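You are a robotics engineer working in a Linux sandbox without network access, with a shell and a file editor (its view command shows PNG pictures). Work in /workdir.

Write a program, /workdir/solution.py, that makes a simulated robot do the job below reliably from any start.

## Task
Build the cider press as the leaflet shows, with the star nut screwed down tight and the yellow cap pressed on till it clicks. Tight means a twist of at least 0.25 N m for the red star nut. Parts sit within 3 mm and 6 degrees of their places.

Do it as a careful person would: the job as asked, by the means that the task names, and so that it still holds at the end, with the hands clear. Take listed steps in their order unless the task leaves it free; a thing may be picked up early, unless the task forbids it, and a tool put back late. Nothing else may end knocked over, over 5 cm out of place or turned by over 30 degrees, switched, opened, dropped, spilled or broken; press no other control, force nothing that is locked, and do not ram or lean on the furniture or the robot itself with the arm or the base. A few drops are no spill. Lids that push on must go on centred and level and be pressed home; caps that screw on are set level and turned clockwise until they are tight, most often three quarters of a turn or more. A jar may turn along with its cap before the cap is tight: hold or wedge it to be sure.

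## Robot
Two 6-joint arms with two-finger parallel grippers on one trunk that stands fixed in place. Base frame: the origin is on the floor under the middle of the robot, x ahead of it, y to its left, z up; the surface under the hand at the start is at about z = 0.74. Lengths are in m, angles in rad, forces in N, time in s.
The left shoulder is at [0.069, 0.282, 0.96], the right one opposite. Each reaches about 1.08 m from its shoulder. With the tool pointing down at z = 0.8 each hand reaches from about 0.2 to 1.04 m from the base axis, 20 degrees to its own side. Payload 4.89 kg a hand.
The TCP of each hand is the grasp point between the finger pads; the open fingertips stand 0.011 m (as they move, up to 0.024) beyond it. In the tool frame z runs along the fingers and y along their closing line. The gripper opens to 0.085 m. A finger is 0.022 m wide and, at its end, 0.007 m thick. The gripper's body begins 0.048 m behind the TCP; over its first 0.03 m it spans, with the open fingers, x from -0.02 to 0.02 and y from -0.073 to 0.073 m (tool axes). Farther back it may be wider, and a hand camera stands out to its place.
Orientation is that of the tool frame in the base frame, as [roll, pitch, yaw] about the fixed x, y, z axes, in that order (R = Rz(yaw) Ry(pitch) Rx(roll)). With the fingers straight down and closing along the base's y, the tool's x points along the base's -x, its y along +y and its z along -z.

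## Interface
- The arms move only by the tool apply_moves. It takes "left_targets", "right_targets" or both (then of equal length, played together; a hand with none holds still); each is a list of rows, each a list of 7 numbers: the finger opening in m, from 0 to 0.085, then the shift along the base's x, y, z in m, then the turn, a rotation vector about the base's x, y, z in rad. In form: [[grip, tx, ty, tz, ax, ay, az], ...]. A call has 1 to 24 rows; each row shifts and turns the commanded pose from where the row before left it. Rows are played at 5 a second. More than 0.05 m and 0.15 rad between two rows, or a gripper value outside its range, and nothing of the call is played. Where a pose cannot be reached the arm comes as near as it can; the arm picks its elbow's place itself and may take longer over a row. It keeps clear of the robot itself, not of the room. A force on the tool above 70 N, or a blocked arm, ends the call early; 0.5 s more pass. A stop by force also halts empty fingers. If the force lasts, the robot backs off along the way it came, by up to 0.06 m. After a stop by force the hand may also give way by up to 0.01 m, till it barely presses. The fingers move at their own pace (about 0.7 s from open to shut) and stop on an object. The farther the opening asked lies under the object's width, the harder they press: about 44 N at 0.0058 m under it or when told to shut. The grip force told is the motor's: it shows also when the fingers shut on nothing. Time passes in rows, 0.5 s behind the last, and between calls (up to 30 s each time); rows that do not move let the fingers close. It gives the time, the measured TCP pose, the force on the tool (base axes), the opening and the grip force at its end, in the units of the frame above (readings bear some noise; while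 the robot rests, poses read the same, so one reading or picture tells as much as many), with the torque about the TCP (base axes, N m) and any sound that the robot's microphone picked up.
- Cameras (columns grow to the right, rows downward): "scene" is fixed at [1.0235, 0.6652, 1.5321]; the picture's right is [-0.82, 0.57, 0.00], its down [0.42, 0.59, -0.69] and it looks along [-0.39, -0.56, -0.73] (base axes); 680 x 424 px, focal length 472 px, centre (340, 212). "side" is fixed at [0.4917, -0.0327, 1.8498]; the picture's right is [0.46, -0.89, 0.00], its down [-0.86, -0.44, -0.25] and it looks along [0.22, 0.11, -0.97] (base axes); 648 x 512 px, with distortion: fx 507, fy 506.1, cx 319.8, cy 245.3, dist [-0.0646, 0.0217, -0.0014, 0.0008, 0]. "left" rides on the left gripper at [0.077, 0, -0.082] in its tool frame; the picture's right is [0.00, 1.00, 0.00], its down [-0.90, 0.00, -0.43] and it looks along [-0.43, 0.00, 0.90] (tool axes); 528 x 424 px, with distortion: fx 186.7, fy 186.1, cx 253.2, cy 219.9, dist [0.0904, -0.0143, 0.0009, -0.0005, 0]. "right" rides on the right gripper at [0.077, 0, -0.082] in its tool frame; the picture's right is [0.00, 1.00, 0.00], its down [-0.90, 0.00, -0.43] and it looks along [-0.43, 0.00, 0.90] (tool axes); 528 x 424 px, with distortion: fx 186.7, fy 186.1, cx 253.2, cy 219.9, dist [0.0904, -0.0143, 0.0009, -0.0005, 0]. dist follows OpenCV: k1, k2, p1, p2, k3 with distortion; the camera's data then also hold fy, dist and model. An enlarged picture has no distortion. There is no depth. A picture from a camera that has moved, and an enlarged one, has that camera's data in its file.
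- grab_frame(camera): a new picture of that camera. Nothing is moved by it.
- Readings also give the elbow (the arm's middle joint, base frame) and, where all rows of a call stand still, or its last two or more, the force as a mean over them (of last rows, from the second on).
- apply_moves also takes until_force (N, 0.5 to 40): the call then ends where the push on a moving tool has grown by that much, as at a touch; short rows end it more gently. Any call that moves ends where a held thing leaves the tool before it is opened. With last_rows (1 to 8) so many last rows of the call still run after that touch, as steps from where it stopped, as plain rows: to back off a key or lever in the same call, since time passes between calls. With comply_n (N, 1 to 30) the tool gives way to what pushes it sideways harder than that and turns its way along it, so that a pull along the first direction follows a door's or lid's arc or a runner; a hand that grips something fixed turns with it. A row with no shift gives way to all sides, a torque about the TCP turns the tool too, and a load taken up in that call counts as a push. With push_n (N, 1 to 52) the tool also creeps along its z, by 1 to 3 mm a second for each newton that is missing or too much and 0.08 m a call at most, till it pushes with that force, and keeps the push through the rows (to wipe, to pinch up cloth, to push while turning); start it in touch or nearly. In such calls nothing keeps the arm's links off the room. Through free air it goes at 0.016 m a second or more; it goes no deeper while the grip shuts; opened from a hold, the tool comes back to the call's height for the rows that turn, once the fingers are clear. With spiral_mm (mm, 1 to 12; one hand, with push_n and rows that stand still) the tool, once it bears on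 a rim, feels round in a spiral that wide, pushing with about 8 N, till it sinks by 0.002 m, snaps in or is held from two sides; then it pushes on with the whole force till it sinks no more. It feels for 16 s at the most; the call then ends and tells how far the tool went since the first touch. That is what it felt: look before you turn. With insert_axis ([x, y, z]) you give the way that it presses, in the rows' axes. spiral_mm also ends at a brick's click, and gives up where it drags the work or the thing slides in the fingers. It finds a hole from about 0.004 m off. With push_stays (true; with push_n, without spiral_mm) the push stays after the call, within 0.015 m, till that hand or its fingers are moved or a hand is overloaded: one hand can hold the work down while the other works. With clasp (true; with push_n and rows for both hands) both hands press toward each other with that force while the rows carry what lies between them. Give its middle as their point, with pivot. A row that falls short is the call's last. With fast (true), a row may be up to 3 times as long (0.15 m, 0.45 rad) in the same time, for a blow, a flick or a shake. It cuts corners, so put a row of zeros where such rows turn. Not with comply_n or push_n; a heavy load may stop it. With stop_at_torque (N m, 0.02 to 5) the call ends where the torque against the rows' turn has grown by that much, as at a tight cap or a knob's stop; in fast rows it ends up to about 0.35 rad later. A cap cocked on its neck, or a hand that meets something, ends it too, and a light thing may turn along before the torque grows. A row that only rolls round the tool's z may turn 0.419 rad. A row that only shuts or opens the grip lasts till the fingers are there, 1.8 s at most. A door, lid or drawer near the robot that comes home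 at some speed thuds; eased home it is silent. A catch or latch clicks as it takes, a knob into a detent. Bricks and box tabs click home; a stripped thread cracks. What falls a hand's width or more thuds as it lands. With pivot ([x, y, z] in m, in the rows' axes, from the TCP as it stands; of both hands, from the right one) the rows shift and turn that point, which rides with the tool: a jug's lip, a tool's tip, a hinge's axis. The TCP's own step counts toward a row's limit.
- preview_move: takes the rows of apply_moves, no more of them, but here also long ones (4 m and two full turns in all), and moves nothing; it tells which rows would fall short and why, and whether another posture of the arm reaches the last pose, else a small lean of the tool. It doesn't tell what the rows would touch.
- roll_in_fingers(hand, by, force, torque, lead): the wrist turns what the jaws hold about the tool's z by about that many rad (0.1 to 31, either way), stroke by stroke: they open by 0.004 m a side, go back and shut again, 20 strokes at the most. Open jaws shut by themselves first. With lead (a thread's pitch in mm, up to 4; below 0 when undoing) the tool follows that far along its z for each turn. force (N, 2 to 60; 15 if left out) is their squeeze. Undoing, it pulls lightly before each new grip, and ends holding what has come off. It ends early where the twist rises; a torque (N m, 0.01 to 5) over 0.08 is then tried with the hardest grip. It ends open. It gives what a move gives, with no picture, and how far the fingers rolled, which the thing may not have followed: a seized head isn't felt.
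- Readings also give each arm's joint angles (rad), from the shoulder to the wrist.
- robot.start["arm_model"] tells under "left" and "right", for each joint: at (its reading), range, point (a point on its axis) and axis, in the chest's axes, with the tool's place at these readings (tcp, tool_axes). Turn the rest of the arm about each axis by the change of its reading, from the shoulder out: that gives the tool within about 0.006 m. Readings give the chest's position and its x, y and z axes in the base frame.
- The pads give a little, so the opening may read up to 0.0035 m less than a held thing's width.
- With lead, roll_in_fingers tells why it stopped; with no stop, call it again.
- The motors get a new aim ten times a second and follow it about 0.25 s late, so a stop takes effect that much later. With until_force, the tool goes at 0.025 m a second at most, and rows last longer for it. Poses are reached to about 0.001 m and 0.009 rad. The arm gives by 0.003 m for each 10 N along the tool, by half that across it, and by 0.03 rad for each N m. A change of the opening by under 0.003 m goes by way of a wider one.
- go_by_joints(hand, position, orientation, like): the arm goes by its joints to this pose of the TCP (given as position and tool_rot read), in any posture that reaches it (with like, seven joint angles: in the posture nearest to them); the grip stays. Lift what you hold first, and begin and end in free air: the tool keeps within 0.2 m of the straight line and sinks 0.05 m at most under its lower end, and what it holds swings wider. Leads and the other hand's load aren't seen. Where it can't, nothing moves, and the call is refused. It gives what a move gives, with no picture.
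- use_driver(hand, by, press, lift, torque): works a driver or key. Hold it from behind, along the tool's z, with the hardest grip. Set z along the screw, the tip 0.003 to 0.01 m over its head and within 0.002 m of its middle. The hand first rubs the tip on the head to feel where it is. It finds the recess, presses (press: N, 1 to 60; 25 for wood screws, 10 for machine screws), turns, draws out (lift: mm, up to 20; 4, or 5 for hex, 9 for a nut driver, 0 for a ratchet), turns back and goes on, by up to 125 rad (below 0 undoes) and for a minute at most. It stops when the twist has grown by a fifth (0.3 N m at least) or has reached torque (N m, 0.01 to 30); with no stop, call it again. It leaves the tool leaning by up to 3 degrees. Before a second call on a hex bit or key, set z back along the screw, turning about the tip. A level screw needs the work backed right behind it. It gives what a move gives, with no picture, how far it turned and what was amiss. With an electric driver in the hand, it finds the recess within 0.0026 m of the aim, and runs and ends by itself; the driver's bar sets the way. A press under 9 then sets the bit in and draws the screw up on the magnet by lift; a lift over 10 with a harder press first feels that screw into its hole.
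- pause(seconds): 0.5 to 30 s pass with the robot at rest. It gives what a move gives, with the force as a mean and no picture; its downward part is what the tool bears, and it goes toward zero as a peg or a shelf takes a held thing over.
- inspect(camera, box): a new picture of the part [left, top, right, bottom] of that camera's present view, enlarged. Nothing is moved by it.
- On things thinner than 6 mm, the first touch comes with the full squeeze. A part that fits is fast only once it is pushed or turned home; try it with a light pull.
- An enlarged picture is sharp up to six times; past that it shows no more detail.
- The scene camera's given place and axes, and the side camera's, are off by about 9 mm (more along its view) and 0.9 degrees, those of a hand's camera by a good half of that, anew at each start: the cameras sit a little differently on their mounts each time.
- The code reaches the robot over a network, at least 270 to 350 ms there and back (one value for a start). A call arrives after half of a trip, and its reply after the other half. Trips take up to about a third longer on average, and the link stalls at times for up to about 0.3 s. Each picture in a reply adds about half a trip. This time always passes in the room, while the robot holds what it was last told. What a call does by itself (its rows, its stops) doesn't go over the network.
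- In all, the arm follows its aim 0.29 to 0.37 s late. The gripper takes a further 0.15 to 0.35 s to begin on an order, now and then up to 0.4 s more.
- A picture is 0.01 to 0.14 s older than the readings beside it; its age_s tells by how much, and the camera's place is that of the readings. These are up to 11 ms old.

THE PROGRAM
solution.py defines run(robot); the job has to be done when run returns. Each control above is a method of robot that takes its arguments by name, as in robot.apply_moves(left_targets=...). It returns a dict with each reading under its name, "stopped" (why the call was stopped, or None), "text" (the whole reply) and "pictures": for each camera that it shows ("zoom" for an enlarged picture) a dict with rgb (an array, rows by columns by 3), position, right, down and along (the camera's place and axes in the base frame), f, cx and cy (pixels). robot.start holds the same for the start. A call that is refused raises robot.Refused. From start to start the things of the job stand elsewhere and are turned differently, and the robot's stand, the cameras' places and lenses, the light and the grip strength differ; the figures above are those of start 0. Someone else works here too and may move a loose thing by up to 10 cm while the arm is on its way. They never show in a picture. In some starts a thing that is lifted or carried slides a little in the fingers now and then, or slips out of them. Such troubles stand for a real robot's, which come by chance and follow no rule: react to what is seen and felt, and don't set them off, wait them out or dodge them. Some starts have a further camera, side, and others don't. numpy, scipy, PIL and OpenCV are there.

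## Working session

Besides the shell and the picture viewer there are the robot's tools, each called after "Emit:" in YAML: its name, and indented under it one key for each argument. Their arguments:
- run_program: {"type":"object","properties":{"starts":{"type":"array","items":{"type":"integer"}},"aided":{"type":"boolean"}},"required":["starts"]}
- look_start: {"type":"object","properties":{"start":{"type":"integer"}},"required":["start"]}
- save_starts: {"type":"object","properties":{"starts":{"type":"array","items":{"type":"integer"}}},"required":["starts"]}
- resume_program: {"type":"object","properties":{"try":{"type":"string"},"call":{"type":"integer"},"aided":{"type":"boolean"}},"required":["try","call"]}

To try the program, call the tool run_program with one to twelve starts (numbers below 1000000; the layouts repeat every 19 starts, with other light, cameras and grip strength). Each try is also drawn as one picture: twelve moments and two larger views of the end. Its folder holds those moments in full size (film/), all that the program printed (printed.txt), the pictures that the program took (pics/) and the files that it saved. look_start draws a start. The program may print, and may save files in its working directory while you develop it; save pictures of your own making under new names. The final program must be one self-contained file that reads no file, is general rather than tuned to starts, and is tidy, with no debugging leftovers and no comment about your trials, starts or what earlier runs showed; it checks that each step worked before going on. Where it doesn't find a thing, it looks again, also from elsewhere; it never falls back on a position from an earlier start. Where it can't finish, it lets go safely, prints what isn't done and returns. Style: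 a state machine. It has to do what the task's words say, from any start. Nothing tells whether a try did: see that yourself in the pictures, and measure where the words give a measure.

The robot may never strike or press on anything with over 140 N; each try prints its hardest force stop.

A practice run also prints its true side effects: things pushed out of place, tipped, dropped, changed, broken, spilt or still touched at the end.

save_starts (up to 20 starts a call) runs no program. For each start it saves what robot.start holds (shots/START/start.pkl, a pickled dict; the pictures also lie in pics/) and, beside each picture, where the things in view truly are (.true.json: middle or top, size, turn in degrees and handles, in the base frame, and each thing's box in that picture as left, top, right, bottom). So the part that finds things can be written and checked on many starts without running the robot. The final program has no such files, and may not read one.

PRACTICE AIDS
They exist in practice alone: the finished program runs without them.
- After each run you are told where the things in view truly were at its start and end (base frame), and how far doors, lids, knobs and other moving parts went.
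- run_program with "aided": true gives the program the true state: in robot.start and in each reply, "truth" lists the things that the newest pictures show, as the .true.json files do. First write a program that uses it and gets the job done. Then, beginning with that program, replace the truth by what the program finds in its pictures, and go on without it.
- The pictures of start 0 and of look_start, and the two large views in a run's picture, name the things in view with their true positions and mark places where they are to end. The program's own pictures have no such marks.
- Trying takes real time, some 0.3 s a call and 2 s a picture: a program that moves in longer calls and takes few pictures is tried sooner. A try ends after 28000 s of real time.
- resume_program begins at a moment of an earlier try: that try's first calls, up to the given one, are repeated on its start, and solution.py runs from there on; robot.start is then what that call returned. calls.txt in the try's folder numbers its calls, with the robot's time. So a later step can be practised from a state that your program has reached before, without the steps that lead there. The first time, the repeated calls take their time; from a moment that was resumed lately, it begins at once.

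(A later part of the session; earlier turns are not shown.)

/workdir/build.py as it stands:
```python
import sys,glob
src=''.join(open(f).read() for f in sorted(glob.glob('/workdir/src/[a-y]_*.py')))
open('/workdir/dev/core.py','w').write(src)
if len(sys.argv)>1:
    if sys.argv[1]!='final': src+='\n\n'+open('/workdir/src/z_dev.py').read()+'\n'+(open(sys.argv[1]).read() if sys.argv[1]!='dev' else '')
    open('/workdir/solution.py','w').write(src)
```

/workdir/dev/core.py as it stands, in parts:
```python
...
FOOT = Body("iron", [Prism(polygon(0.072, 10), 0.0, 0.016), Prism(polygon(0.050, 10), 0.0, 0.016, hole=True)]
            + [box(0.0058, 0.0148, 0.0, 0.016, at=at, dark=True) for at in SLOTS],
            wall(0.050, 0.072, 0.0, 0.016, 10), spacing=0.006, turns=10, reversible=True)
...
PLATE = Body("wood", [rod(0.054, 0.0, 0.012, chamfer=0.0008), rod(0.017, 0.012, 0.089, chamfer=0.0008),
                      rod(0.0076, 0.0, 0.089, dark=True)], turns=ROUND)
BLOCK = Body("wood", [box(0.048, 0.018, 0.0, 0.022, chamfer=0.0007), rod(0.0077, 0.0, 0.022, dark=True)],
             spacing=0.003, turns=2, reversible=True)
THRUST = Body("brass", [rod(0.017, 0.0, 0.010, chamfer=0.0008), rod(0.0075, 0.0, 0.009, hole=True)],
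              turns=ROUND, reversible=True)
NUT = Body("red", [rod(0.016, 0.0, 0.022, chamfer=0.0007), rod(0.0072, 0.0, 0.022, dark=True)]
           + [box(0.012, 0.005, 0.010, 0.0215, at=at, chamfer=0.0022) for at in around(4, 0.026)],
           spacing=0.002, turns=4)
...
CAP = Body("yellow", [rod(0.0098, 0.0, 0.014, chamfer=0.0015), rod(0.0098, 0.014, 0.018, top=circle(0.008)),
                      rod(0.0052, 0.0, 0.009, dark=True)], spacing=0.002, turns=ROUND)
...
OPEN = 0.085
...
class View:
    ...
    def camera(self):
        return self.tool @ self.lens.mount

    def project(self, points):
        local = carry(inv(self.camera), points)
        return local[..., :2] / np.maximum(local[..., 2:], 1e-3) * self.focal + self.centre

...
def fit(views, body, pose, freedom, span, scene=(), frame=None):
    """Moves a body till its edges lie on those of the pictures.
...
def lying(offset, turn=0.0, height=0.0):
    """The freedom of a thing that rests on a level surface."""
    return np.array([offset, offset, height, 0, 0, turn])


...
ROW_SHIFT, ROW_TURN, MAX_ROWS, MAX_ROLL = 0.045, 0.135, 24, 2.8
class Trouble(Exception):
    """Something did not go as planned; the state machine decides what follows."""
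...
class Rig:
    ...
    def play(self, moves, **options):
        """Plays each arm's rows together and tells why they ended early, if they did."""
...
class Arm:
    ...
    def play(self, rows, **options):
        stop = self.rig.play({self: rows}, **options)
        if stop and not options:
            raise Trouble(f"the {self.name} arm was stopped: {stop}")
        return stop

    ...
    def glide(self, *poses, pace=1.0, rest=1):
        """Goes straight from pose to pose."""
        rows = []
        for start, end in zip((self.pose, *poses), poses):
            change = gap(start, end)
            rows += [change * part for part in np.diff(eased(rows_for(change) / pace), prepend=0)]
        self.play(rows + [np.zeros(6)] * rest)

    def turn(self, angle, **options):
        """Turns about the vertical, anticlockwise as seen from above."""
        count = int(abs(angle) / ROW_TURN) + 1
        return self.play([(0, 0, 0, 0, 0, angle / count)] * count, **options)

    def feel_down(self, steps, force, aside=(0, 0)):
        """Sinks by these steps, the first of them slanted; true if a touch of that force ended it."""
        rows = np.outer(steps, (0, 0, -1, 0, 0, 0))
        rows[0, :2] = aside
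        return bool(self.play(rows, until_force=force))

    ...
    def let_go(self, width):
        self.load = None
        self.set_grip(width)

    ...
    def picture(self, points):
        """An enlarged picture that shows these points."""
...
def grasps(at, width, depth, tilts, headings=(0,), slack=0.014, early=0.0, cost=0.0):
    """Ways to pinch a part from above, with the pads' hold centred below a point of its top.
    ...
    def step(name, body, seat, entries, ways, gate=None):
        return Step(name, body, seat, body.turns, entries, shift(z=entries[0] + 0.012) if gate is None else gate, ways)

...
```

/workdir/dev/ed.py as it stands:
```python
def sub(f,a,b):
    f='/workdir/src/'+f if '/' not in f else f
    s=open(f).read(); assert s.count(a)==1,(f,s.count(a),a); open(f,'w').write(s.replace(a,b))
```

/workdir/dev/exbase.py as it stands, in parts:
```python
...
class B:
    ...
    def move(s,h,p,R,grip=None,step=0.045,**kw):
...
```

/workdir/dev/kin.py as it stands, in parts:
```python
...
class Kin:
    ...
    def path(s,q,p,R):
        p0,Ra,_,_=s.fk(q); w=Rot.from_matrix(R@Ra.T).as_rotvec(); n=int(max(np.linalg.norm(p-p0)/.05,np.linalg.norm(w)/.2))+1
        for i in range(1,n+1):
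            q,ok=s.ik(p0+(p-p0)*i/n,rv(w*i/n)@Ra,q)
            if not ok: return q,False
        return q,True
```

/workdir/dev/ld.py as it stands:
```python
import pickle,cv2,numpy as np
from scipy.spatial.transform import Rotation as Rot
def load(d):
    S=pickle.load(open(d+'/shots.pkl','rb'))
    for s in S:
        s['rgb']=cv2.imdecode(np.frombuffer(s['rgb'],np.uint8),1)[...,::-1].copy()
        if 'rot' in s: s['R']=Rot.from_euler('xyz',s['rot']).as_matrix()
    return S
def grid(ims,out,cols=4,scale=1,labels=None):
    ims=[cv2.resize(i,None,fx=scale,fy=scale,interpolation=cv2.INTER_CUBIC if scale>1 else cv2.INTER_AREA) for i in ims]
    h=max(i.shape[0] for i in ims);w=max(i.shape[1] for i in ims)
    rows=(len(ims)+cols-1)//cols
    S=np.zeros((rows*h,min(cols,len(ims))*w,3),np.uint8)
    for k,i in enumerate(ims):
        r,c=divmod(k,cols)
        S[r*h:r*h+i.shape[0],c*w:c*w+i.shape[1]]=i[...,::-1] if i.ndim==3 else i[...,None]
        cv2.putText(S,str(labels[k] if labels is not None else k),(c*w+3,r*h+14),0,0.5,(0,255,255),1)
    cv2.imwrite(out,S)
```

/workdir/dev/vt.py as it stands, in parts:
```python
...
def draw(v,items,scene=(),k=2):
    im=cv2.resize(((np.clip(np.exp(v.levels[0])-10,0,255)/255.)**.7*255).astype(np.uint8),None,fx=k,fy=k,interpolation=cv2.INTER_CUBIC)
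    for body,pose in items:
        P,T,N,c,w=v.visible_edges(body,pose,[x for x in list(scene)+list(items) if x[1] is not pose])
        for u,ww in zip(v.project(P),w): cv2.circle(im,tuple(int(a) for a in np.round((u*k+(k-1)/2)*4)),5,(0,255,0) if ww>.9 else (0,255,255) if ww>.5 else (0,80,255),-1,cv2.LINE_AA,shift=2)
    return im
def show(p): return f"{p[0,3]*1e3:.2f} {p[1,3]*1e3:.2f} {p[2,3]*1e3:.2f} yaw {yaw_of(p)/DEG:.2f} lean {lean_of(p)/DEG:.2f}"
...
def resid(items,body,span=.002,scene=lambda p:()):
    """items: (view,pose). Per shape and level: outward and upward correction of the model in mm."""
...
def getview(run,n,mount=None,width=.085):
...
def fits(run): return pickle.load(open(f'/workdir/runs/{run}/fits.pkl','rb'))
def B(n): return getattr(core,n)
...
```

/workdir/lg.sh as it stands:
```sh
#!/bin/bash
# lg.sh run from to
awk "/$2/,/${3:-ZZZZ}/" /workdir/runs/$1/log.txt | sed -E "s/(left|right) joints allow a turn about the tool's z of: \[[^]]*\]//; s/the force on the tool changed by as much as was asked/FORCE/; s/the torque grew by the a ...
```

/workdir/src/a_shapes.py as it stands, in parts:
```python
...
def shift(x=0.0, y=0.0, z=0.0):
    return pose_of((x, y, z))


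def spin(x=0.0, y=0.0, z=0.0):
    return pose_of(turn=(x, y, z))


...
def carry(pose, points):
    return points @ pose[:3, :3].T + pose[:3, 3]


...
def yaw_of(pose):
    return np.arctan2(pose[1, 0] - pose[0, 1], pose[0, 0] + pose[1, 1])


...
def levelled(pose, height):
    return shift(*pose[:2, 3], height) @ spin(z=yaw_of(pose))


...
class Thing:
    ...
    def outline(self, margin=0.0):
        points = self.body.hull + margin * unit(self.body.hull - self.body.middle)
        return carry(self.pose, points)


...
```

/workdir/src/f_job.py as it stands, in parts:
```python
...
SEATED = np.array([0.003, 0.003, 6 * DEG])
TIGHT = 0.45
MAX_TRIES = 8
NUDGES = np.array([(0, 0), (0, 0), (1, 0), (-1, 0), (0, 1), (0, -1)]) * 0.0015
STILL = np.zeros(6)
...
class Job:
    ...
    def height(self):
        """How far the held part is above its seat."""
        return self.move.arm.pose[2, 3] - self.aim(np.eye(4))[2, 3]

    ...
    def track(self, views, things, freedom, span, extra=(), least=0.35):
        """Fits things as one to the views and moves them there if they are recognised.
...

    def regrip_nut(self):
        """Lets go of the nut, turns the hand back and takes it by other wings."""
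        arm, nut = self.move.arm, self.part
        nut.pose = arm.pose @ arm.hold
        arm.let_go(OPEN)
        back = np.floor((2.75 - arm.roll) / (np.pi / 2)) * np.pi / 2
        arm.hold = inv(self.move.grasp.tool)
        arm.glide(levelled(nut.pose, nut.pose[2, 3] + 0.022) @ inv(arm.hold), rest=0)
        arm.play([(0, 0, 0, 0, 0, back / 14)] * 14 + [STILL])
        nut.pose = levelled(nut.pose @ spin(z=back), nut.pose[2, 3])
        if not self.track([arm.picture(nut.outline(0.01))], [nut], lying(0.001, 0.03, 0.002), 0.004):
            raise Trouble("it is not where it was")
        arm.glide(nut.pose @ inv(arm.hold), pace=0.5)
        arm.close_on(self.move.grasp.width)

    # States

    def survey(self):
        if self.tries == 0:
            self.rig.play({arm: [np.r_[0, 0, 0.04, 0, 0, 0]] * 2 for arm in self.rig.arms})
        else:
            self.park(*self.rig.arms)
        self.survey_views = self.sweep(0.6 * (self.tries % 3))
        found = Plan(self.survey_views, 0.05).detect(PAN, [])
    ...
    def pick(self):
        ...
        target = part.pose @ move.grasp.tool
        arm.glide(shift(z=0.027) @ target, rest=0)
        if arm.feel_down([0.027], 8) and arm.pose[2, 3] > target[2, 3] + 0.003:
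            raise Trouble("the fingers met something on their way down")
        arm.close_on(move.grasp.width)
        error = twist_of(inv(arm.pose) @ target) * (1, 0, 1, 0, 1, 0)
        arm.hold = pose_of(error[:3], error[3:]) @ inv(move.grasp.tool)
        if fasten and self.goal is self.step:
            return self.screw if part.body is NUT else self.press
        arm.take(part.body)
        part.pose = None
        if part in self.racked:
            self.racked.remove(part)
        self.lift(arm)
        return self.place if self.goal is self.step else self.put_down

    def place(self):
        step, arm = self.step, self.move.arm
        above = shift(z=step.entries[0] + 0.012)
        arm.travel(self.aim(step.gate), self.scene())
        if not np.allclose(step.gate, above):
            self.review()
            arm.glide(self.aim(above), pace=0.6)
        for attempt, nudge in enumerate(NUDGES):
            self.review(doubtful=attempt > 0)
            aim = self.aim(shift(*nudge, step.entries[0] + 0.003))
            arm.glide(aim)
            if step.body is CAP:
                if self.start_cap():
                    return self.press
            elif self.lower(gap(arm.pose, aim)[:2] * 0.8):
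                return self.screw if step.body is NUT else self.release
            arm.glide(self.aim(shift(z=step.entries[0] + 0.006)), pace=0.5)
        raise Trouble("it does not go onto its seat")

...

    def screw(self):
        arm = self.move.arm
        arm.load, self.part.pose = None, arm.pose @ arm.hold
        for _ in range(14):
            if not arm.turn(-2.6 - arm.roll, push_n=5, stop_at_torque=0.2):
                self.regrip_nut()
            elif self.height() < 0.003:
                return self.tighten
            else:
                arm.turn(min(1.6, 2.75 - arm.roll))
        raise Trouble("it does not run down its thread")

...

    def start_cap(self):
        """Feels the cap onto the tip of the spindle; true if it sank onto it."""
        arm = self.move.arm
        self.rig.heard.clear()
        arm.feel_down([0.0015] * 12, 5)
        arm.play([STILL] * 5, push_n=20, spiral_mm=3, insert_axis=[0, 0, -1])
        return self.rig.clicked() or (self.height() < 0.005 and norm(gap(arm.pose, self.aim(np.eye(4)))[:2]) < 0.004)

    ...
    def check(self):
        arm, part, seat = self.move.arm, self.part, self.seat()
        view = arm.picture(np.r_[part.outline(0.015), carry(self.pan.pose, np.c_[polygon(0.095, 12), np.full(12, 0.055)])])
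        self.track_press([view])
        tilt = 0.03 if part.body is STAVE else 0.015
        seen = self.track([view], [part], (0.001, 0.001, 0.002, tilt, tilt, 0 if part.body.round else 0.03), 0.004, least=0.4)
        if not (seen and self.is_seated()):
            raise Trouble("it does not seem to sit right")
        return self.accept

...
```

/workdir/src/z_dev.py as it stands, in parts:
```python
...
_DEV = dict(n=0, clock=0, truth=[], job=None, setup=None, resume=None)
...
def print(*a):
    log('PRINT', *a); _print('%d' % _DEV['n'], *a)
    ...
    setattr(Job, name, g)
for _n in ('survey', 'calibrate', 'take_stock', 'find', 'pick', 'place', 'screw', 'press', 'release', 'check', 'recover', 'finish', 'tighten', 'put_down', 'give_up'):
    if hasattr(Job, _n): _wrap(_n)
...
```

```bash
cd /workdir/dev; cat > t24.py <<'E'
from vt import *
run='013_start38'; F=fits(run); ims=[]; items=[]
for n in (152,168,190):
    f=[f for f in F if f['views'][0][0]==n and f['items'][0][0]=='NUT'][0]; v=getview(run,n)
    sc=[(B(b),p) for b,p in f['scene']]
    im=draw(v,[(NUT,f['pose'])],sc,k=3); c=(v.project(carry(f['pose'],NUT.middle))*3).astype(int); r=int(v.focal*.05/norm(v.camera[:3,3]-f['pose'][:3,3])*3)
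    ims.append(cv2.resize(im[max(0,c[1]-r):c[1]+r,max(0,c[0]-r):c[0]+r],(600,600)))
    if n!=190: items.append((v,f['pose']))
cv2.imwrite('/workdir/s1.png',np.hstack(ims)[...,::-1])
resid(items,NUT)
E
python3 t24.py
```

```text
(0, 'low', 1.0) 42 out 0.44 up -0.92 med 0.60 mad 0.24 resp 0.63
(0, 'side', 1.0) 14 out 0.30 up 0.00 med 0.29 mad 0.21 resp 0.25
(0, 'top', 0.35) 48 out -0.51 up -1.35 med 0.13 mad 0.15 resp 1.69
(0, 'top', 0.6) 32 out -0.08 up 0.57 med 0.07 mad 0.04 resp 2.03
(0, 'top', 1.0) 36 out -0.13 up 0.44 med 0.15 mad 0.10 resp 0.79
(1, 'top', 1.0) 61 out -0.19 up 0.47 med -0.11 mad 0.06 resp 1.03
(2, 'top', 1.0) 59 out -0.08 up -0.03 med -0.08 mad 0.06 resp 0.70
(3, 'low', 1.0) 24 out 0.22 up 0.37 med 0.02 mad 0.07 resp 0.69
(3, 'side', 1.0) 12 out 0.37 up 0.00 med 0.39 mad 0.26 resp 0.81
(3, 'top', 1.0) 36 out -0.68 up 0.71 med -0.16 mad 0.05 resp 0.81
(4, 'low', 1.0) 12 out -0.35 up 0.01 med -0.35 mad 0.14 resp 0.96
(4, 'side', 1.0) 24 out -0.57 up 0.00 med -0.45 mad 0.24 resp 0.70
(4, 'top', 0.6) 18 out -0.02 up -0.09 med 0.02 mad 0.16 resp 0.74
(4, 'top', 1.0) 30 out -0.26 up 0.33 med -0.25 mad 0.07 resp 0.50
(5, 'low', 1.0) 25 out 0.79 up 1.14 med 0.09 mad 0.12 resp 0.41
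(5, 'top', 1.0) 37 out -0.06 up -0.05 med -0.07 mad 0.09 resp 0.43
```

View /workdir/s1.png

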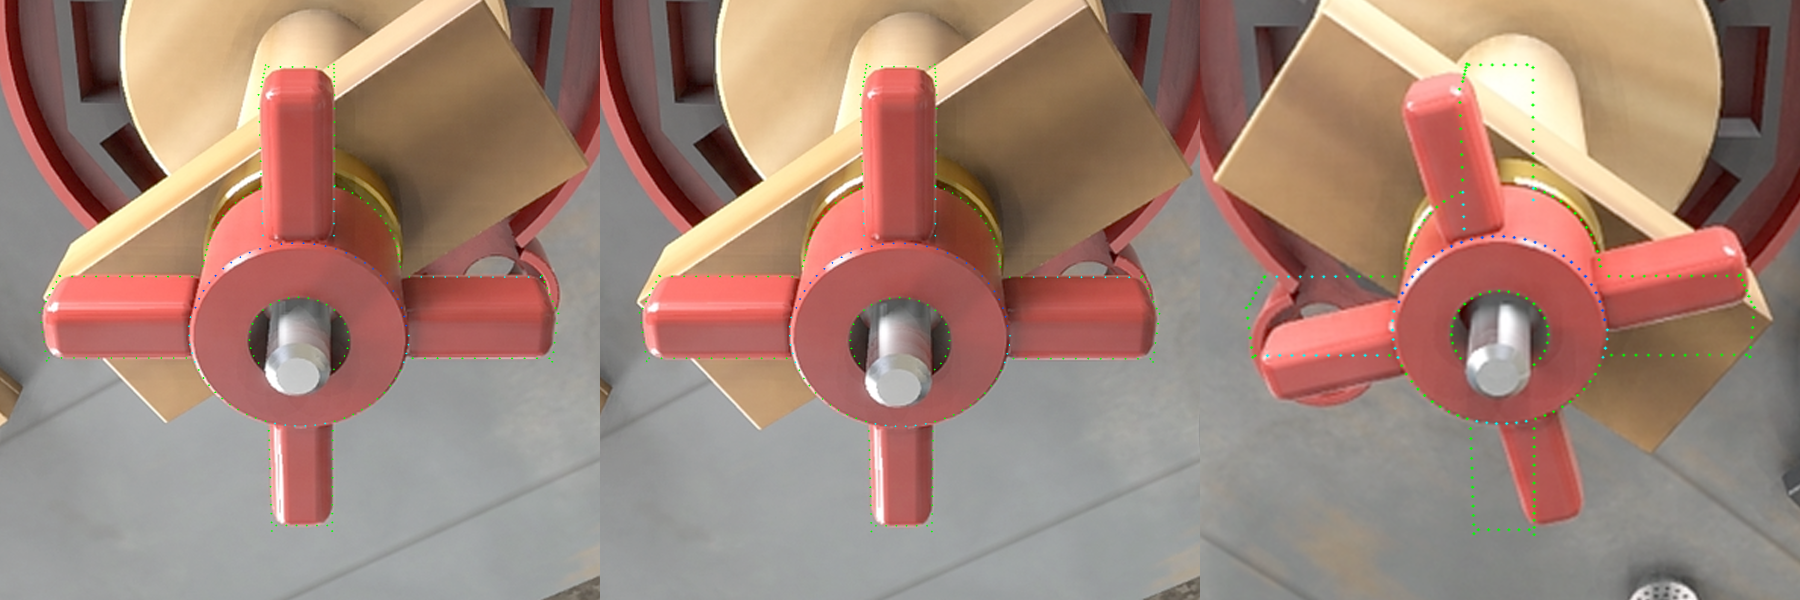

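```bash
cd /workdir; python3 - <<'E'
import sys,re; sys.path.insert(0,'dev')
from ed import sub
s=open('src/f_job.py').read()
a=s.index('    def regrip_nut(self):'); b=s.index('    # States')
s=s[:a]+'''    def reach_into_nut(self):
        """Turns the hand back above the nut and lowers the open fingers between its wings."""
        arm, nut, above = self.move.arm, self.part, shift(z=0.022)
        held = arm.pose @ arm.hold
        nut.pose = levelled(held, held[2, 3])
        if arm.grip == 0:
            arm.let_go(OPEN)
        offset = yaw_of(nut.pose @ BETWEEN_WINGS.tool @ inv(arm.pose))
        quarters = np.floor((2.75 - arm.roll - offset) / (np.pi / 2)) * np.pi / 2
        arm.glide(above @ nut.pose @ spin(z=-offset) @ BETWEEN_WINGS.tool, rest=0)
        arm.grip = BETWEEN_WINGS.width
        arm.play([(0, 0, 0, 0, 0, (offset + quarters) / 15)] * 15 + [STILL])
        nut.pose = nut.pose @ spin(z=quarters)
        if not self.track([arm.picture(nut.outline(0.01))], [nut], lying(0.001, 0.1, 0.002), 0.008):
            raise Trouble("it is not where it was")
        arm.glide(shift(z=0.017) @ nut.pose @ BETWEEN_WINGS.tool)
        if arm.feel_down([0.017], 6):
            raise Trouble("the fingers met its wings")
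        arm.hold = inv(BETWEEN_WINGS.tool) @ spin(z=WING_PLAY)

'''+s[b:]
a=s.index('    def screw(self):'); b=s.index('    def start_cap(self):')
s=s[:a]+'''    def start_thread(self):
        arm = self.move.arm
        arm.load, self.part.pose = None, arm.pose @ arm.hold
        arm.turn(STROKE_END - arm.roll, push_n=5, stop_at_torque=0.3)
        return self.screw

    def screw(self):
        arm = self.move.arm
        for _ in range(12):
            self.reach_into_nut()
            if arm.turn(STROKE_END - arm.roll, stop_at_torque=0.3):
                if self.height() < 0.005:
                    return self.tighten
                arm.turn(min(2.0, 2.75 - arm.roll))
                arm.hold = inv(BETWEEN_WINGS.tool) @ spin(z=-WING_PLAY)
        raise Trouble("it does not run down its thread")

    def tighten(self):
        arm = self.move.arm
        arm.turn(0.15)
        if not arm.play([(0, 0, 0, 0, 0, -0.03)] * MAX_ROWS, stop_at_torque=TIGHT):
            raise Trouble("it does not get tight")
        self.unfastened.discard(NUT)
        return self.release

'''+s[b:]
s=s.replace('self.screw if part.body is NUT','self.start_thread if part.body is NUT').replace('self.screw if step.body is NUT','self.start_thread if step.body is NUT')
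s=s.replace('TIGHT = 0.45\n','TIGHT = 0.5\nSTROKE_END = -2.2\nBETWEEN_WINGS = grasps((0, 0, 0.0215), 0.044, 0.014, [0], [45])[0]\nWING_PLAY = 0.12\n')
s=s.replace('0 if part.body.round else 0.03), 0.004, least=0.4)','0 if part.body.round else 0.04), 0.005, least=0.4)')
open('src/f_job.py','w').write(s)
sub('z_dev.py',"'screw',","'screw', 'start_thread',")
E
cat > dev/x5.py <<'E'
def _setup(j):
    j.steps = [s for s in j.steps if s.body in (FOOT, PLATE, BLOCK, THRUST, NUT, CAP)]
_DEV['setup'] = _setup
E
python3 build.py dev/x5.py
```

```text
(no output)
```

Emit:
run_program:
  starts: [7,14]
  aided: true

```text
start 7: the program ran to its end; ended at 488 s after 184 calls; force stops 0; side effects: none; picture: runs/015_start7/film.png
truly, at the start (base frame, m): cider press pan middle [0.766, -0.009, 0.848], turned -97.0 degrees; slotted foot ring middle [0.666, 0.238, 0.748], turned -64.0 degrees; oak stave middle [0.823, 0.33, 0.796], turned -91.0 degrees; oak stave middle [0.822, 0.286, 0.796], turned -91.0 degrees; oak stave middle [0.821, 0.242, 0.796], turned -91.0 degrees; oak stave middle [0.82, 0.198, 0.796], turned -91.0 degrees; oak stave middle [0.819, 0.154, 0.796], turned -91.0 degrees; oak stave middle [0.877, 0.328, 0.796], turned -91.0 degrees; oak stave middle [0.876, 0.285, 0.796], turned -91.0 degrees; oak stave middle [0.875, 0.241, 0.796], turned -91.0 degrees; oak stave middle [0.874, 0.197, 0.796], turned -91.0 degrees; oak stave middle [0.873, 0.153, 0.796], turned -91.0 degrees; top hoop middle [0.797, -0.264, 0.748], turned -96.0 degrees; pressing plate middle [0.846, -0.523, 0.785], turned -152.0 degrees; pressure block middle [0.579, -0.049, 0.751], turned 176.0 degrees; thrust ring middle [0.637, -0.296, 0.745], turned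 -172.0 degrees
truly, at the end (base frame, m): cider press pan middle [0.766, -0.009, 0.848], turned -97.0 degrees; slotted foot ring middle [0.778, -0.01, 0.793], turned -61.0 degrees; oak stave middle [0.823, 0.33, 0.796], turned -91.0 degrees; oak stave middle [0.822, 0.286, 0.796], turned -91.0 degrees; oak stave middle [0.821, 0.242, 0.796], turned -91.0 degrees; oak stave middle [0.82, 0.198, 0.796], turned -91.0 degrees; oak stave middle [0.819, 0.154, 0.796], turned -91.0 degrees; oak stave middle [0.877, 0.328, 0.796], turned -91.0 degrees; oak stave middle [0.876, 0.285, 0.796], turned -91.0 degrees; oak stave middle [0.875, 0.241, 0.796], turned -91.0 degrees; oak stave middle [0.874, 0.197, 0.796], turned -91.0 degrees; oak stave middle [0.873, 0.153, 0.796], turned -91.0 degrees; top hoop middle [0.797, -0.264, 0.748], turned -96.0 degrees; pressing plate middle [0.778, -0.011, 0.845], turned -107.0 degrees; pressure block middle [0.778, -0.011, 0.901], turned -97.0 degrees; thrust ring middle [0.778, -0.01, 0.917], turned -149.0 degrees
end t488 calls 184

start 14: the program ran to its end; ended at 690 s after 259 calls; force stops 0; side effects: none; picture: runs/015_start14/film.png
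truly, at the start (base frame, m): cider press pan middle [0.698, 0.015, 0.848], turned -90.0 degrees; slotted foot ring middle [0.627, 0.251, 0.748], turned 102.0 degrees; oak stave middle [0.806, 0.329, 0.796], turned -87.0 degrees; oak stave middle [0.809, 0.285, 0.796], turned -87.0 degrees; oak stave middle [0.811, 0.241, 0.796], turned -87.0 degrees; oak stave middle [0.813, 0.197, 0.796], turned -87.0 degrees; oak stave middle [0.815, 0.153, 0.796], turned -87.0 degrees; oak stave middle [0.86, 0.331, 0.796], turned -87.0 degrees; oak stave middle [0.862, 0.287, 0.796], turned -87.0 degrees; oak stave middle [0.865, 0.243, 0.796], turned -87.0 degrees; oak stave middle [0.867, 0.199, 0.796], turned -87.0 degrees; oak stave middle [0.869, 0.155, 0.796], turned -87.0 degrees; top hoop middle [0.715, -0.204, 0.748], turned 97.0 degrees; pressing plate middle [0.755, -0.442, 0.785], turned 92.0 degrees; pressure block middle [0.536, -0.051, 0.751], turned -87.0 degrees; thrust ring middle [0.853, -0.292, 0.745], turned 14.0 degrees
truly, at the end (base frame, m): cider press pan middle [0.698, 0.015, 0.848], turned -90.0 degrees; slotted foot ring middle [0.71, 0.016, 0.793], turned 90.0 degrees; oak stave middle [0.806, 0.329, 0.796], turned -87.0 degrees; oak stave middle [0.809, 0.285, 0.796], turned -87.0 degrees; oak stave middle [0.811, 0.241, 0.796], turned -87.0 degrees; oak stave middle [0.813, 0.197, 0.796], turned -87.0 degrees; oak stave middle [0.815, 0.153, 0.796], turned -87.0 degrees; oak stave middle [0.86, 0.331, 0.796], turned -87.0 degrees; oak stave middle [0.862, 0.287, 0.796], turned -87.0 degrees; oak stave middle [0.865, 0.243, 0.796], turned -87.0 degrees; oak stave middle [0.867, 0.199, 0.796], turned -87.0 degrees; oak stave middle [0.869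, 0.155, 0.796], turned -87.0 degrees; top hoop middle [0.715, -0.204, 0.748], turned 97.0 degrees; pressing plate middle [0.71, 0.015, 0.845], turned 135.0 degrees; pressure block middle [0.71, 0.016, 0.901], turned -114.0 degrees; thrust ring middle [0.71, 0.016, 0.917], turned 79.0 degrees
54 pressing plate: it is not where it was
98 thrust ring: the right hand lost what it held
143 star nut: the right hand lost what it held
end t690 calls 259
```

```bash
cd /workdir; ./lg.sh 015_start7 '== place star' '== pick yellow' | grep -v "fit PAN" | cut -c1-190 | sed -E 's/ F\[[^]]*\]//; s/ sum//' | grep -v "n15 g44\| n4 g44\|n3 g44" | head -60
```

```text
== place star nut #99 t271 cpu49
 #100 t277 r n24 g0(155.3 428.1 197.9 | -0.1 -0.1 -24.9) -> [777.9 -9.9 989.4] y172.4 w75.9 gf40 T[0.01 0.03 0.04] 
 #101 fit NUT s0.56 n238 [776.9 -9.8 966.3 y-7.5 l0.4] d(1.2 -0.1 1.2 | -0.3 0.1 -0.1) 
 #101 fit NUT s0.65 n239 [778.8 -9.9 964.7 y-7.5 l0.9] d(-0.4 0 2.8 | -0.3 -0.8 -0.1) 
 #102 t280 r n2 g0(0.4 -0.9 -6.1 | -0.1 0.9 0) -> [779. -10.4 982.7] y172.4 w75.9 gf40 T[-0.02 0. -0.01] 
 #103 t284 r n15 g0(-0.5 -0.3 -72.4 | 0 0 0) {'until_force': 6} -> [778.9 -10.1 956.4] y172.4 w75.9 gf40 T[ 0.02 0.05 -0.02] row 12 : FORCE 
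 height 10.1 off (0.7 0.5 10.1 | -0.2 0 0)
== start_thread star nut #103 t284 cpu50
 #104 t287 r n13 g0(0 0 0 | 0 0 -98.1) {'push_n': 5, 'stop_at_torque': 0.3} -> [778.2 -10.7 956.1] y74.4 w75.9 gf39 T[-0.02 0.02 0.04] 
== screw star nut #104 t287 cpu50
 #105 t289 r n1 g85(0 0 0 | 0 0 0) -> [778.2 -10.7 956.1] y74.3 w85.3 gf0 T[-0.01 0. -0.04] 
 #106 t290 r n2 g85(-0.2 -0.4 27.3 | -0.8 0 0) -> [778.7 -11.1 980.2] y74.3 w85.3 gf0 T[-0.01 0. 0. ] 
 #107 t294 r n16 g44(0 0 0 | 0 0 225.1) -> [778.8 -11.6 980.5] y-60.5 w44.2 gf0 T[ 0.01 -0.01 0.03] 
 #108 fit NUT s0.74 n233 [778.0 -9.7 931.8 y74.2 l0.0] d(0 1.5 0.4 | 0 0 -0.3) 
 #109 t296 r n2 g44(-0.8 1.9 -1.7 | 0.2 -0.1 -0.3) -> [778. -10. 979.] y-61.0 w44.2 gf0 T[0.01 0.03 0. ] 
 #110 t298 r n1 g44(0 0 -17.0 | 0 0 0) {'until_force': 6} -> [778. -9.8 961.8] y-61.0 w44.2 gf0 T[-0.02 0.02 -0.02] 
 #113 t307 r n1 g44(-0.2 0 22.0 | 0.1 -0.4 0) -> [777.5 -10.2 983.5] y74.5 w44.2 gf0 T[-0.03 0. 0.04] 
 #114 t312 r n16 g44(0 0 0 | 0 0 276.9) -> [777.9 -9.5 983.3] y-8.6 w44.2 gf0 T[0.01 0. 0.01] 
 #115 fit NUT s0.73 n233 [777.5 -9.8 929.8 y125.3 l0.0] d(-0.1 -0.5 -1.6 | 0 0 -1.0) 
 #116 t313 r n2 g44(-0.4 -0.3 -6.5 | 0.3 0 -1.1) -> [777.3 -10.5 977.2] y-9.7 w44.2 gf0 T[ 0. -0.02 -0.01] 
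 #117 t315 r n1 g44(0 0 -17.0 | 0 0 0) {'until_force': 6} -> [777.1 -10.5 960. ] y-9.7 w44.2 gf0 T[0.03 0.03 0.01] 
 #118 t320 r n18 g44(0 0 0 | 0 0 -138.0) {'stop_at_torque': 0.3} -> [777.6 -10.3 959.8] y-147.7 w44.2 gf0 T[ 0.01 -0.05 0. ] 
 #119 t324 r n18 g44(0 0 0 | 0 0 -138.0) {'stop_at_torque': 0.3} -> [777.2 -9.8 959.7] y74.3 w44.2 gf1 T[ 0.07 -0.01 0.05] 
 #120 t326 r n1 g44(-0.1 0.2 22.0 | -0.3 -0.2 0) -> [776.9 -10.4 981.6] y74.3 w44.2 gf0 T[-0.02 -0.02 0. ] 
 #121 t330 r n16 g44(0 0 0 | 0 0 276.9) -> [777.2 -10. 982.1] y-8.8 w44.2 gf0 T[-0.01 -0.02 -0.03] 
 #122 fit NUT s0.74 n233 [777.4 -10.2 928.7 y123.5 l0.0] d(0.3 -0.6 -1.1 | 0 0 -2.7) 
 #123 t332 r n2 g44(0.2 -0.2 -6.5 | 0.4 -0.3 -2.7) -> [777.1 -10. 975.9] y-11.7 w44.2 gf0 T[-0.02 -0.03 -0.01] 
 #124 t333 r n1 g44(0 0 -17.0 | 0 0 0) {'until_force': 6} -> [776.8 -10. 959. ] y-11.7 w44.2 gf0 T[0.03 0. 0. ] 
 #125 t338 r n18 g44(0 0 0 | 0 0 -137.0) {'stop_at_torque': 0.3} -> [777.6 -10.4 958.4] y-148.7 w44.2 gf0 T[-0.01 -0.02 0.04] 
 #126 t342 r n18 g44(0 0 0 | 0 0 -137.0) {'stop_at_torque': 0.3} -> [777.3 -10.2 958.4] y74.5 w44.2 gf0 T[0.02 0.03 0.04] 
 #127 t344 r n1 g44(0 0 22.0 | 0 -0.1 0) -> [778. -9.8 980.8] y74.5 w44.2 gf0 T[ 0.02 0.02 -0.01] 
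 #128 t348 r n16 g44(0 0 0 | 0 0 276.9) -> [777.5 -10.1 980.9] y-8.6 w44.2 gf0 T[0.01 0. 0.01] 
 #129 fit NUT s0.76 n224 [777.6 -9.8 927.5 y123.4 l0.0] d(0.3 0.3 -1.0 | 0 0 -2.9) 
 #130 t350 r n2 g44(0.1 0.3 -6.5 | -0.3 0.2 -3.0) -> [777.2 -9.9 974.3] y-11.9 w44.2 gf0 T[-0.02 -0.01 -0.02] 
 #131 t352 r n1 g44(0 0 -17.0 | 0 0 0) {'until_force': 6} -> [777.4 -9.9 957.6] y-11.9 w44.2 gf0 T[-0.02 0. 0.03] 
 #132 t356 r n18 g44(0 0 0 | 0 0 -136.8) {'stop_at_torque': 0.3} -> [777.5 -9.9 957.4] y-148.6 w44.2 gf0 T[ 0. 0.04 -0.01] 
 #133 t361 r n18 g44(0 0 0 | 0 0 -136.8) {'stop_at_torque': 0.3} -> [777.5 -9.1 956.9] y74.7 w44.2 gf0 T[ 0.04 -0.04 0.04] 
 #134 t362 r n1 g44(0.1 -0.1 22.0 | 0.2 0.2 0) -> [777.2 -9.5 978.8] y74.7 w44.2 gf0 T[ 0.01 -0.03 0. ] 
 #135 t366 r n16 g44(0 0 0 | 0 0 276.9) -> [777.6 -9.7 979.5] y-8.5 w44.2 gf0 T[0.02 0.03 0. ] 
 #136 fit NUT s0.75 n224 [777.3 -9.9 926.3 y124.6 l0.0] d(-0.3 -0.7 -0.6 | 0 0 -2.0) 
 #137 t368 r n2 g44(-0.3 -0.2 -6.2 | 0.2 -0.1 -1.9) -> [777. -9.3 972.7] y-10.5 w44.2 gf0 T[ 0.03 0. -0.01] 
 #138 t370 r n1 g44(0 0 -17.0 | 0 0 0) {'until_force': 6} -> [777.3 -10.3 956.2] y-10.5 w44.2 gf0 T[ 0.01 0.03 -0.01] 
 #139 t375 r n18 g44(0 0 0 | 0 0 -137.6) {'stop_at_torque': 0.3} -> [777.4 -10.4 955.8] y-148.0 w44.2 gf1 T[-0.03 -0.02 0.05] 
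 #140 t379 r n18 g44(0 0 0 | 0 0 -137.6) {'stop_at_torque': 0.3} -> [777.4 -9.8 955.9] y74.7 w44.2 gf0 T[ 0.04 -0.02 0.02] 
 #141 t380 r n1 g44(-0.1 0.1 22.0 | -0.3 -0.3 0) -> [777.3 -10.1 978.1] y74.8 w44.2 gf0 T[-0.02 0.01 0.01] 
 #142 t385 r n16 g44(0 0 0 | 0 0 276.9) -> [777.2 -10. 977.8] y-8.5 w44.2 gf0 T[ 0. -0.02 0. ] 
 #143 fit NUT s0.74 n224 [777.3 -10.0 924.7 y124.9 l0.0] d(0 -0.3 -1.2 | 0 0 -1.7) 
 #144 t387 r n2 g44(0.1 0 -6.1 | -0.1 -0.1 -1.5) -> [777.1 -9.9 971.7] y-10.1 w44.2 gf0 T[ 0. 0.01 -0.03] 
 #145 t388 r n1 g44(0 0 -17.0 | 0 0 0) {'until_force': 6} -> [776.9 -9.9 953.9] y-10.1 w44.2 gf0 T[-0.01 -0.01 -0.01] 
 #146 t393 r n18 g44(0 0 0 | 0 0 -137.7) {'stop_at_torque': 0.3} -> [777.8 -10.1 954.7] y-147.8 w44.2 gf0 T[ 0.02 -0.03 0.06] 
 #147 t398 r n18 g44(0 0 0 | 0 0 -137.7) {'stop_at_torque': 0.3} -> [777.8 -9.6 955.1] y74.5 w44.2 gf0 T[0.03 0.03 0.03] 
 #148 t399 r n1 g44(0.1 0.1 22.0 | -0.2 0.3 0) -> [777.4 -10.5 976.1] y74.6 w44.2 gf0 T[ 0. -0.01 0. ] 
 #149 t403 r n16 g44(0 0 0 | 0 0 276.9) -> [777.1 -9.9 976.2] y-8.7 w44.2 gf0 T[-0.01 0. 0.01] 
 #150 fit NUT s0.74 n224 [777.4 -10.2 923.5 y126.0 l0.0] d(-0.5 -0.7 -1.6 | 0 0 -0.4) 
 #151 t405 r n2 g44(0.3 -0.3 -5.7 | 0.1 -0.2 -0.3) -> [777.8 -10. 970.8] y-8.8 w44.2 gf0 T[ 0.01 0.04 -0.02] 
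 #152 t407 r n1 g44(0 0 -17.0 | 0 0 0) {'until_force': 6} -> [777.5 -10. 954.4] y-8.8 w44.2 gf0 T[ 0. -0.01 -0.04] 
 #153 t411 r n18 g44(0 0 0 | 0 0 -138.4) {'stop_at_torque': 0.3} -> [778. -10. 954.2] y-147.5 w44.2 gf1 T[ 0.01 -0.03 0. ] 
 #154 t416 r n18 g44(0 0 0 | 0 0 -138.4) {'stop_at_torque': 0.3} -> [777.8 -9.6 953.6] y74.4 w44.2 gf1 T[0.01 0.01 0.06] 
 #155 t417 r n1 g44(-0.1 0 22.0 | -0.1 -0.2 0) -> [777.7 -10.3 975.7] y74.5 w44.2 gf0 T[0.05 0. 0.04] 
 #156 t421 r n16 g44(0 0 0 | 0 0 276.9) -> [777.8 -10.3 976.1] y-8.7 w44.2 gf0 T[-0.01 -0.01 -0.02] 
```

```bash
cd /workdir; ./lg.sh 015_start14 '== check pressure' '== pick yellow' | grep -v "^ #[0-9]* t" | cut -c1-200 | head -90
```

```text
== check pressure block #90 t258 cpu58
 #91 fit PAN+2 s0.87 n728 [710.0 15.3 740.1 y-89.8 l0.1] d(0.1 -0.1 -0.2 | 0 -0.1 -0.1) truth-fit [-0.2 -0.5 -0. ] yaw -90.0 tilt 0
 #91 fit BLOCK s0.92 n136 [709.1 15.0 890.2 y-89.9 l0.5] d(-0.8 -0.8 0 | 0.4 -0.3 -0.1) truth-fit [-0.1 0. -0.2] yaw -90.0 tilt 0
 misplacement [0.91 0.6 0.49]
== pick thrust ring #91 t258 cpu58
 plan thrust ring 
 right tilt 0 w34 early 0
 #93 fit THRUST s0.88 n84 [853.2 -292.3 740.5 y0 l0.0] d(-0.3 1.3 0.5 | 0 0 0) truth-fit [-0.2 0.3 -0.5] yaw 14.0 tilt 0
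== place thrust ring #97 t273 cpu60
PRINT thrust ring: the right hand lost what it held
== recover thrust ring #98 t278 cpu60
== find thrust ring #100 t281 cpu60
 #108 fit THRUST s0.94 n85 [773.2 -83.3 741.0 y0 l0.0] d(3.2 4.7 1.0 | 0 0 0) 
 #110 fit THRUST s0.13 n62 [749.1 468.6 740.1 y0 l0.0] d(12.1 4.6 0.1 | 0 0 0) 
 #114 fit THRUST s0.14 n85 [512.6 -602.0 740.5 y0 l0.0] d(0.6 -4.0 0.5 | 0 0 0) truth-fit [261.4 519. -0.5] yaw 156.0 tilt 0
 #111 fit THRUST s0.24 n85 [574.3 -593.9 739.8 y0.0 l0.0] d(-0.7 4.1 -0.2 | 0 0 0) 
 #113 fit THRUST s0.12 n85 [498.4 622.2 739.7 y0 l0.0] d(-13.6 -6.8 -0.3 | 0 0 0) 
 #114 LOCATE1 THRUST cpu3 s0.76 n183 [773.6 -82.6 745.0 y43.6 l0.0] s0.76 n185 [773.5 -82.6 745.0 y-37.3 l0.0] s0.76 n185 [773.6 -82.5 745.0 y-54.2 l0.0]
 truth [774. -83. 745.] 156.0 0
 #123 LOCATE2 THRUST cpu5 s0.78 n171 [774.1 -83.0 745.0 y-171.4 l0.0] s0.77 n300 [774.3 -82.7 745.0 y-87.9 l0.0] s0.76 n299 [774.0 -83.0 745.0 y23.1 l0.0]
 truth [774. -83. 745.] 156.0 0
 misplacement [117.39 172.37 0.14]
== pick thrust ring #123 t334 cpu77
 plan thrust ring 
 right tilt 15 w34 early 0
 #125 fit THRUST s0.87 n84 [773.9 -82.8 740.6 y108.6 l0.0] d(-0.3 0.2 0.6 | 0 0 0) truth-fit [ 0.1 -0.2 -0.6] yaw 156.0 tilt 0
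== place thrust ring #129 t355 cpu81
 #131 fit THRUST s0.55 n66 [710.3 17.4 967.6 y30.3 l0.5] d(-0.3 0.3 0.1 | 0 0.1 0) truth-fit [-0.3 -0.5 -0.6] yaw 78.0 tilt 1
 #131 fit THRUST s0.57 n66 [708.8 16.5 970.5 y30.3 l2.6] d(1.2 0.2 -3.3 | 0 -2.5 0) truth-fit [ 1.4 0.5 -3.5] yaw 78.0 tilt 1
 #131 fit PAN+3 s0.75 n750 [710.1 15.1 740.0 y-89.9 l0.1] d(0.1 -0.2 -0.1 | 0 0 0) truth-fit [-0.3 -0.3 0. ] yaw -90.0 tilt 0
 height 0.7 off (0 -0.3 0.7 | 0.2 0.1 0.2)
== release thrust ring #133 t369 cpu82
== check thrust ring #135 t373 cpu82
 #136 fit PAN+3 s0.74 n792 [710.2 14.9 740.3 y-89.9 l0.1] d(0.1 -0.2 0.3 | 0 0 0) truth-fit [-0.5 -0.2 -0.3] yaw -90.0 tilt 0
 #136 fit THRUST s0.50 n65 [710.3 14.7 912.0 y-89.9 l0.5] d(0.4 -0.8 0 | 0.2 -0.4 0) truth-fit [-0.3 -0.7 0. ] yaw 78.0 tilt 0
 misplacement [0.67 0.46 0.43]
== pick star nut #136 t373 cpu82
 plan star nut 
 right tilt 0 w76 early 10.0
 #138 fit NUT s0.78 n268 [525.9 -411.2 740.1 y-20.5 l0.0] d(0.2 -0.5 0.1 | 0 0 0) 
== place star nut #142 t387 cpu83
PRINT star nut: the right hand lost what it held
== recover star nut #143 t390 cpu83
== find star nut #145 t393 cpu83
 #158 fit NUT s0.75 n270 [513.1 -453.8 738.4 y67.9 l0.0] d(1.1 0.2 -1.6 | 0 0 0.4) 
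 #158 fit NUT s0.22 n276 [531.0 -471.5 740.0 y20.7 l0.0] d(10.0 3.5 0 | 0 0 -1.8) 
 #151 fit NUT s0.16 n40 [797.9 12.8 739.9 y83.3 l0.0] d(-2.1 -1.2 -0.1 | 0 0 0.8) 
 #151 fit NUT s0.25 n85 [795.0 44.9 739.8 y27.6 l0.0] d(-2.0 0.9 -0.2 | 0 0 -2.4) 
 #158 fit NUT s0.24 n276 [539.4 -452.9 739.8 y28.2 l0.0] d(0.4 1.1 -0.2 | 0 0 -1.8) 
 #158 LOCATE3 NUT cpu6 s0.78 n533 [513.1 -454.0 751.0 y158.1 l0.0] s0.78 n538 [513.4 -452.9 751.0 y-21.9 l0.0] s0.78 n540 [513.2 -453.9 751.0 y157.9 l0.0]
 #167 LOCATE4 NUT cpu7 s0.70 n1070 [512.9 -454.1 751.0 y68.1 l0.0] s0.70 n1070 [512.9 -454.1 751.0 y-21.9 l0.0] s0.70 n1070 [512.9 -454.1 751.0 y158.1 l0.0]
 misplacement [508.83 183.32 0.15]
== pick star nut #167 t447 cpu106
 plan star nut 
 right tilt 0 w76 early 10.0
 #169 fit NUT s0.77 n268 [513.6 -453.8 740.1 y-21.9 l0.0] d(0.7 0.2 0.1 | 0 0 0) 
== place star nut #173 t468 cpu107
 #176 fit NUT s0.65 n238 [710.8 12.6 968.9 y0.2 l0.1] d(-0.6 0.2 0 | -0.1 0.2 -0.1) 
 #176 fit NUT s0.64 n238 [710.8 12.6 968.5 y0.3 l1.1] d(-0.9 0.3 0.4 | -0.1 1.2 -0.2) 
 #176 fit PAN+4 s0.70 n647 [710.0 15.1 739.8 y-89.8 l0.1] d(-0.3 0.2 -0.5 | 0 0 0.1) truth-fit [-0.3 -0.3 0.2] yaw -90.0 tilt 0
 height 10.2 off (0.8 0.2 10.2 | 0.2 0.1 -0.1)
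== start_thread star nut #178 t481 cpu108
== screw star nut #179 t485 cpu108
 #183 fit NUT s0.72 n231 [709.6 15.6 931.7 y78.1 l0.0] d(-0.7 0.9 0.3 | 0 0 -0.3) 
 #190 fit NUT s0.73 n234 [709.7 15.2 930.9 y129.4 l0.0] d(0.2 -0.8 -0.6 | 0 0 -0.1) 
 #197 fit NUT s0.73 n228 [709.9 14.9 929.6 y130.1 l0.0] d(-0.1 -0.5 -1.4 | 0 0 0) 
 #204 fit NUT s0.73 n224 [709.7 15.3 928.0 y129.2 l0.0] d(0 -0.4 -0.8 | 0 0 -0.7) 
 #211 fit NUT s0.75 n224 [709.9 15.0 927.4 y128.1 l0.0] d(-0.3 0.7 -1.5 | 0 0 -1.7) 
 #218 fit NUT s0.73 n224 [709.7 15.2 925.7 y129.4 l0.0] d(0 -0.4 -1.0 | 0 0 -0.6) 
 #225 fit NUT s0.73 n224 [709.9 15.3 924.6 y129.1 l0.0] d(0.4 -0.9 -0.8 | 0 0 -0.7) 
 #232 fit NUT s0.73 n224 [709.8 15.2 923.4 y126.6 l0.0] d(0.2 0.5 -1.7 | 0 0 -2.9) 
== tighten star nut #236 t632 cpu110
== release star nut #238 t637 cpu110
== check star nut #240 t641 cpu110
 #241 fit PAN+4 s0.76 n783 [710.2 15.6 740.1 y-90.0 l0.1] d(0.2 0.4 0.2 | 0 0 -0.1) truth-fit [-0.6 -0.8 -0.1] yaw -90.0 tilt 0
 #241 fit NUT s0.71 n254 [710.3 15.1 921.5 y-117.6 l0.3] d(0.4 -0.3 -0.4 | -0.1 0.2 -0.2) 
 misplacement [0.76 0.71 0.19]
== pick yellow cap #241 t641 cpu111
```

```bash
cd /workdir; ./lg.sh 015_start14 '#232 ' '== pick yellow' | grep "^ #[0-9]* t" | cut -c1-190 | sed -E 's/ F\[[^]]*\]//; s/ sum//';./lg.sh 015_start7 '#157 ' '== pick yellow' | grep "^ #[0-9]* t" | cut -c1-190 | sed -E 's/ F\[[^]]*\]//; s/ sum//'; cd dev; cat > t25.py <<'E'
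from vt import *
run='015_start14'; F=fits(run)
for f in F:
    if f['items'][0][0]=='PAN' and f['views'][0][0]==136: press=[(B(b),f['pose']@p) for b,p in f['items']]
blk=[p for b,p in press if b is BLOCK][0]
ims=[]
for n in (136,176,183,197,218,232,241):
    v=getview(run,n); best=max((fit([v],BLOCK,blk@spin(z=a),lying(.001,.1),.008) for a in (0,-.2,-.4)),key=lambda f:f.score)
    print(n,'%.2f'%best.score,show(best.pose))
E
python3 t25.py; ls ../start0/pics ../pics | head -30
```

```text
 #233 t622 r n2 g44(-0.2 0.4 -6.6 | 0 -0.1 -2.7) -> [709.9 14.7 970.3] y-8.3 w44.4 gf0 T[0.01 0.02 0.01] 
 #234 t624 r n1 g44(0 0 -17.0 | 0 0 0) {'until_force': 6} -> [709.1 14.4 952.8] y-8.3 w44.4 gf0 T[-0.01 0.02 0.03] 
 #235 t628 r n18 g44(0 0 0 | 0 0 -136.9) {'stop_at_torque': 0.3} -> [709.4 14.9 953.2] y-145.2 w44.4 gf1 T[ 0. -0.04 0.07] 
 #236 t632 r n18 g44(0 0 0 | 0 0 -136.9) {'stop_at_torque': 0.3} -> [709.5 15.6 952.6] y106.1 w44.4 gf0 T[ 0. -0.02 -0.01] row 16 : TORQUE 
 #237 t634 r n2 g44(0 0 0 | 0 0 8.6) -> [709.6 15.6 952.7] y114.8 w44.4 gf0 T[ 0.01 0.01 -0.03] 
 #238 t637 r n24 g44(0 0 0 | 0 0 -41.3) {'stop_at_torque': 0.5} -> [709.3 15.8 952.8] y100.8 w44.4 gf0 T[-0.03 -0.01 0. ] row 11 : TORQUE 
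 #239 t639 r n1 g85(0 0 0 | 0 0 0) -> [709.3 15.8 952.9] y100.7 w85.2 gf0 T[ 0. 0. -0.01] 
 #240 t641 r n5 g85(0 0 50.0 | 0 0 0) -> [ 709.2 15.9 1003. ] y100.7 w85.2 gf0 T[ 0.01 -0.01 -0.01] 
 #158 t423 r n2 g44(-0.2 0.2 -6.8 | 0.3 0.1 -1.9) -> [777.3 -10. 969. ] y-10.6 w44.2 gf0 T[-0.02 0.04 -0.02] 
 #159 t425 r n1 g44(0 0 -17.0 | 0 0 0) {'until_force': 6} -> [777.6 -10.2 951.8] y-10.6 w44.2 gf0 T[ 0.02 -0.02 0.04] 
 #160 t429 r n18 g44(0 0 0 | 0 0 -137.6) {'stop_at_torque': 0.3} -> [778.1 -9.9 952.2] y-148.1 w44.2 gf0 T[-0.04 -0.04 0.05] 
 #161 t434 r n18 g44(0 0 0 | 0 0 -137.6) {'stop_at_torque': 0.3} -> [777.4 -9.7 952. ] y99.6 w44.2 gf0 T[ 0.01 -0.02 -0.02] row 16 : TORQUE 
 #162 t435 r n2 g44(0 0 0 | 0 0 8.6) -> [777.3 -9.5 951.7] y108.1 w44.2 gf0 T[-0.01 0.01 0.02] 
 #163 t438 r n24 g44(0 0 0 | 0 0 -41.3) {'stop_at_torque': 0.5} -> [777.3 -9.5 951.6] y96.1 w44.2 gf0 T[-0.01 0. -0.04] row 10 : TORQUE 
 #164 t439 r n1 g85(0 0 0 | 0 0 0) -> [777.3 -9.5 951.7] y96.0 w85.0 gf0 T[0.02 0.03 0. ] 
 #165 t441 r n5 g85(0 0 50.0 | 0 0 0) -> [ 777. -9.5 1002. ] y96.0 w85.0 gf0 T[ 0. 0. -0.01] 
136 0.37 710.31 16.05 890.47 yaw -114.10 lean 0.42
176 0.42 709.98 15.52 890.47 yaw -113.97 lean 0.42
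183 0.36 709.72 16.18 890.47 yaw -114.23 lean 0.42
197 0.42 709.87 15.53 890.47 yaw -113.97 lean 0.42
218 0.43 709.79 15.77 890.47 yaw -113.94 lean 0.42
232 0.45 709.81 15.91 890.47 yaw -114.06 lean 0.42
241 0.40 710.66 15.75 890.47 yaw -114.07 lean 0.42
../pics:

../start0/pics:
000_left.json
000_left.png
000_right.json
000_right.png
000_scene.json
000_scene.png
000_side.json
000_side.png
```

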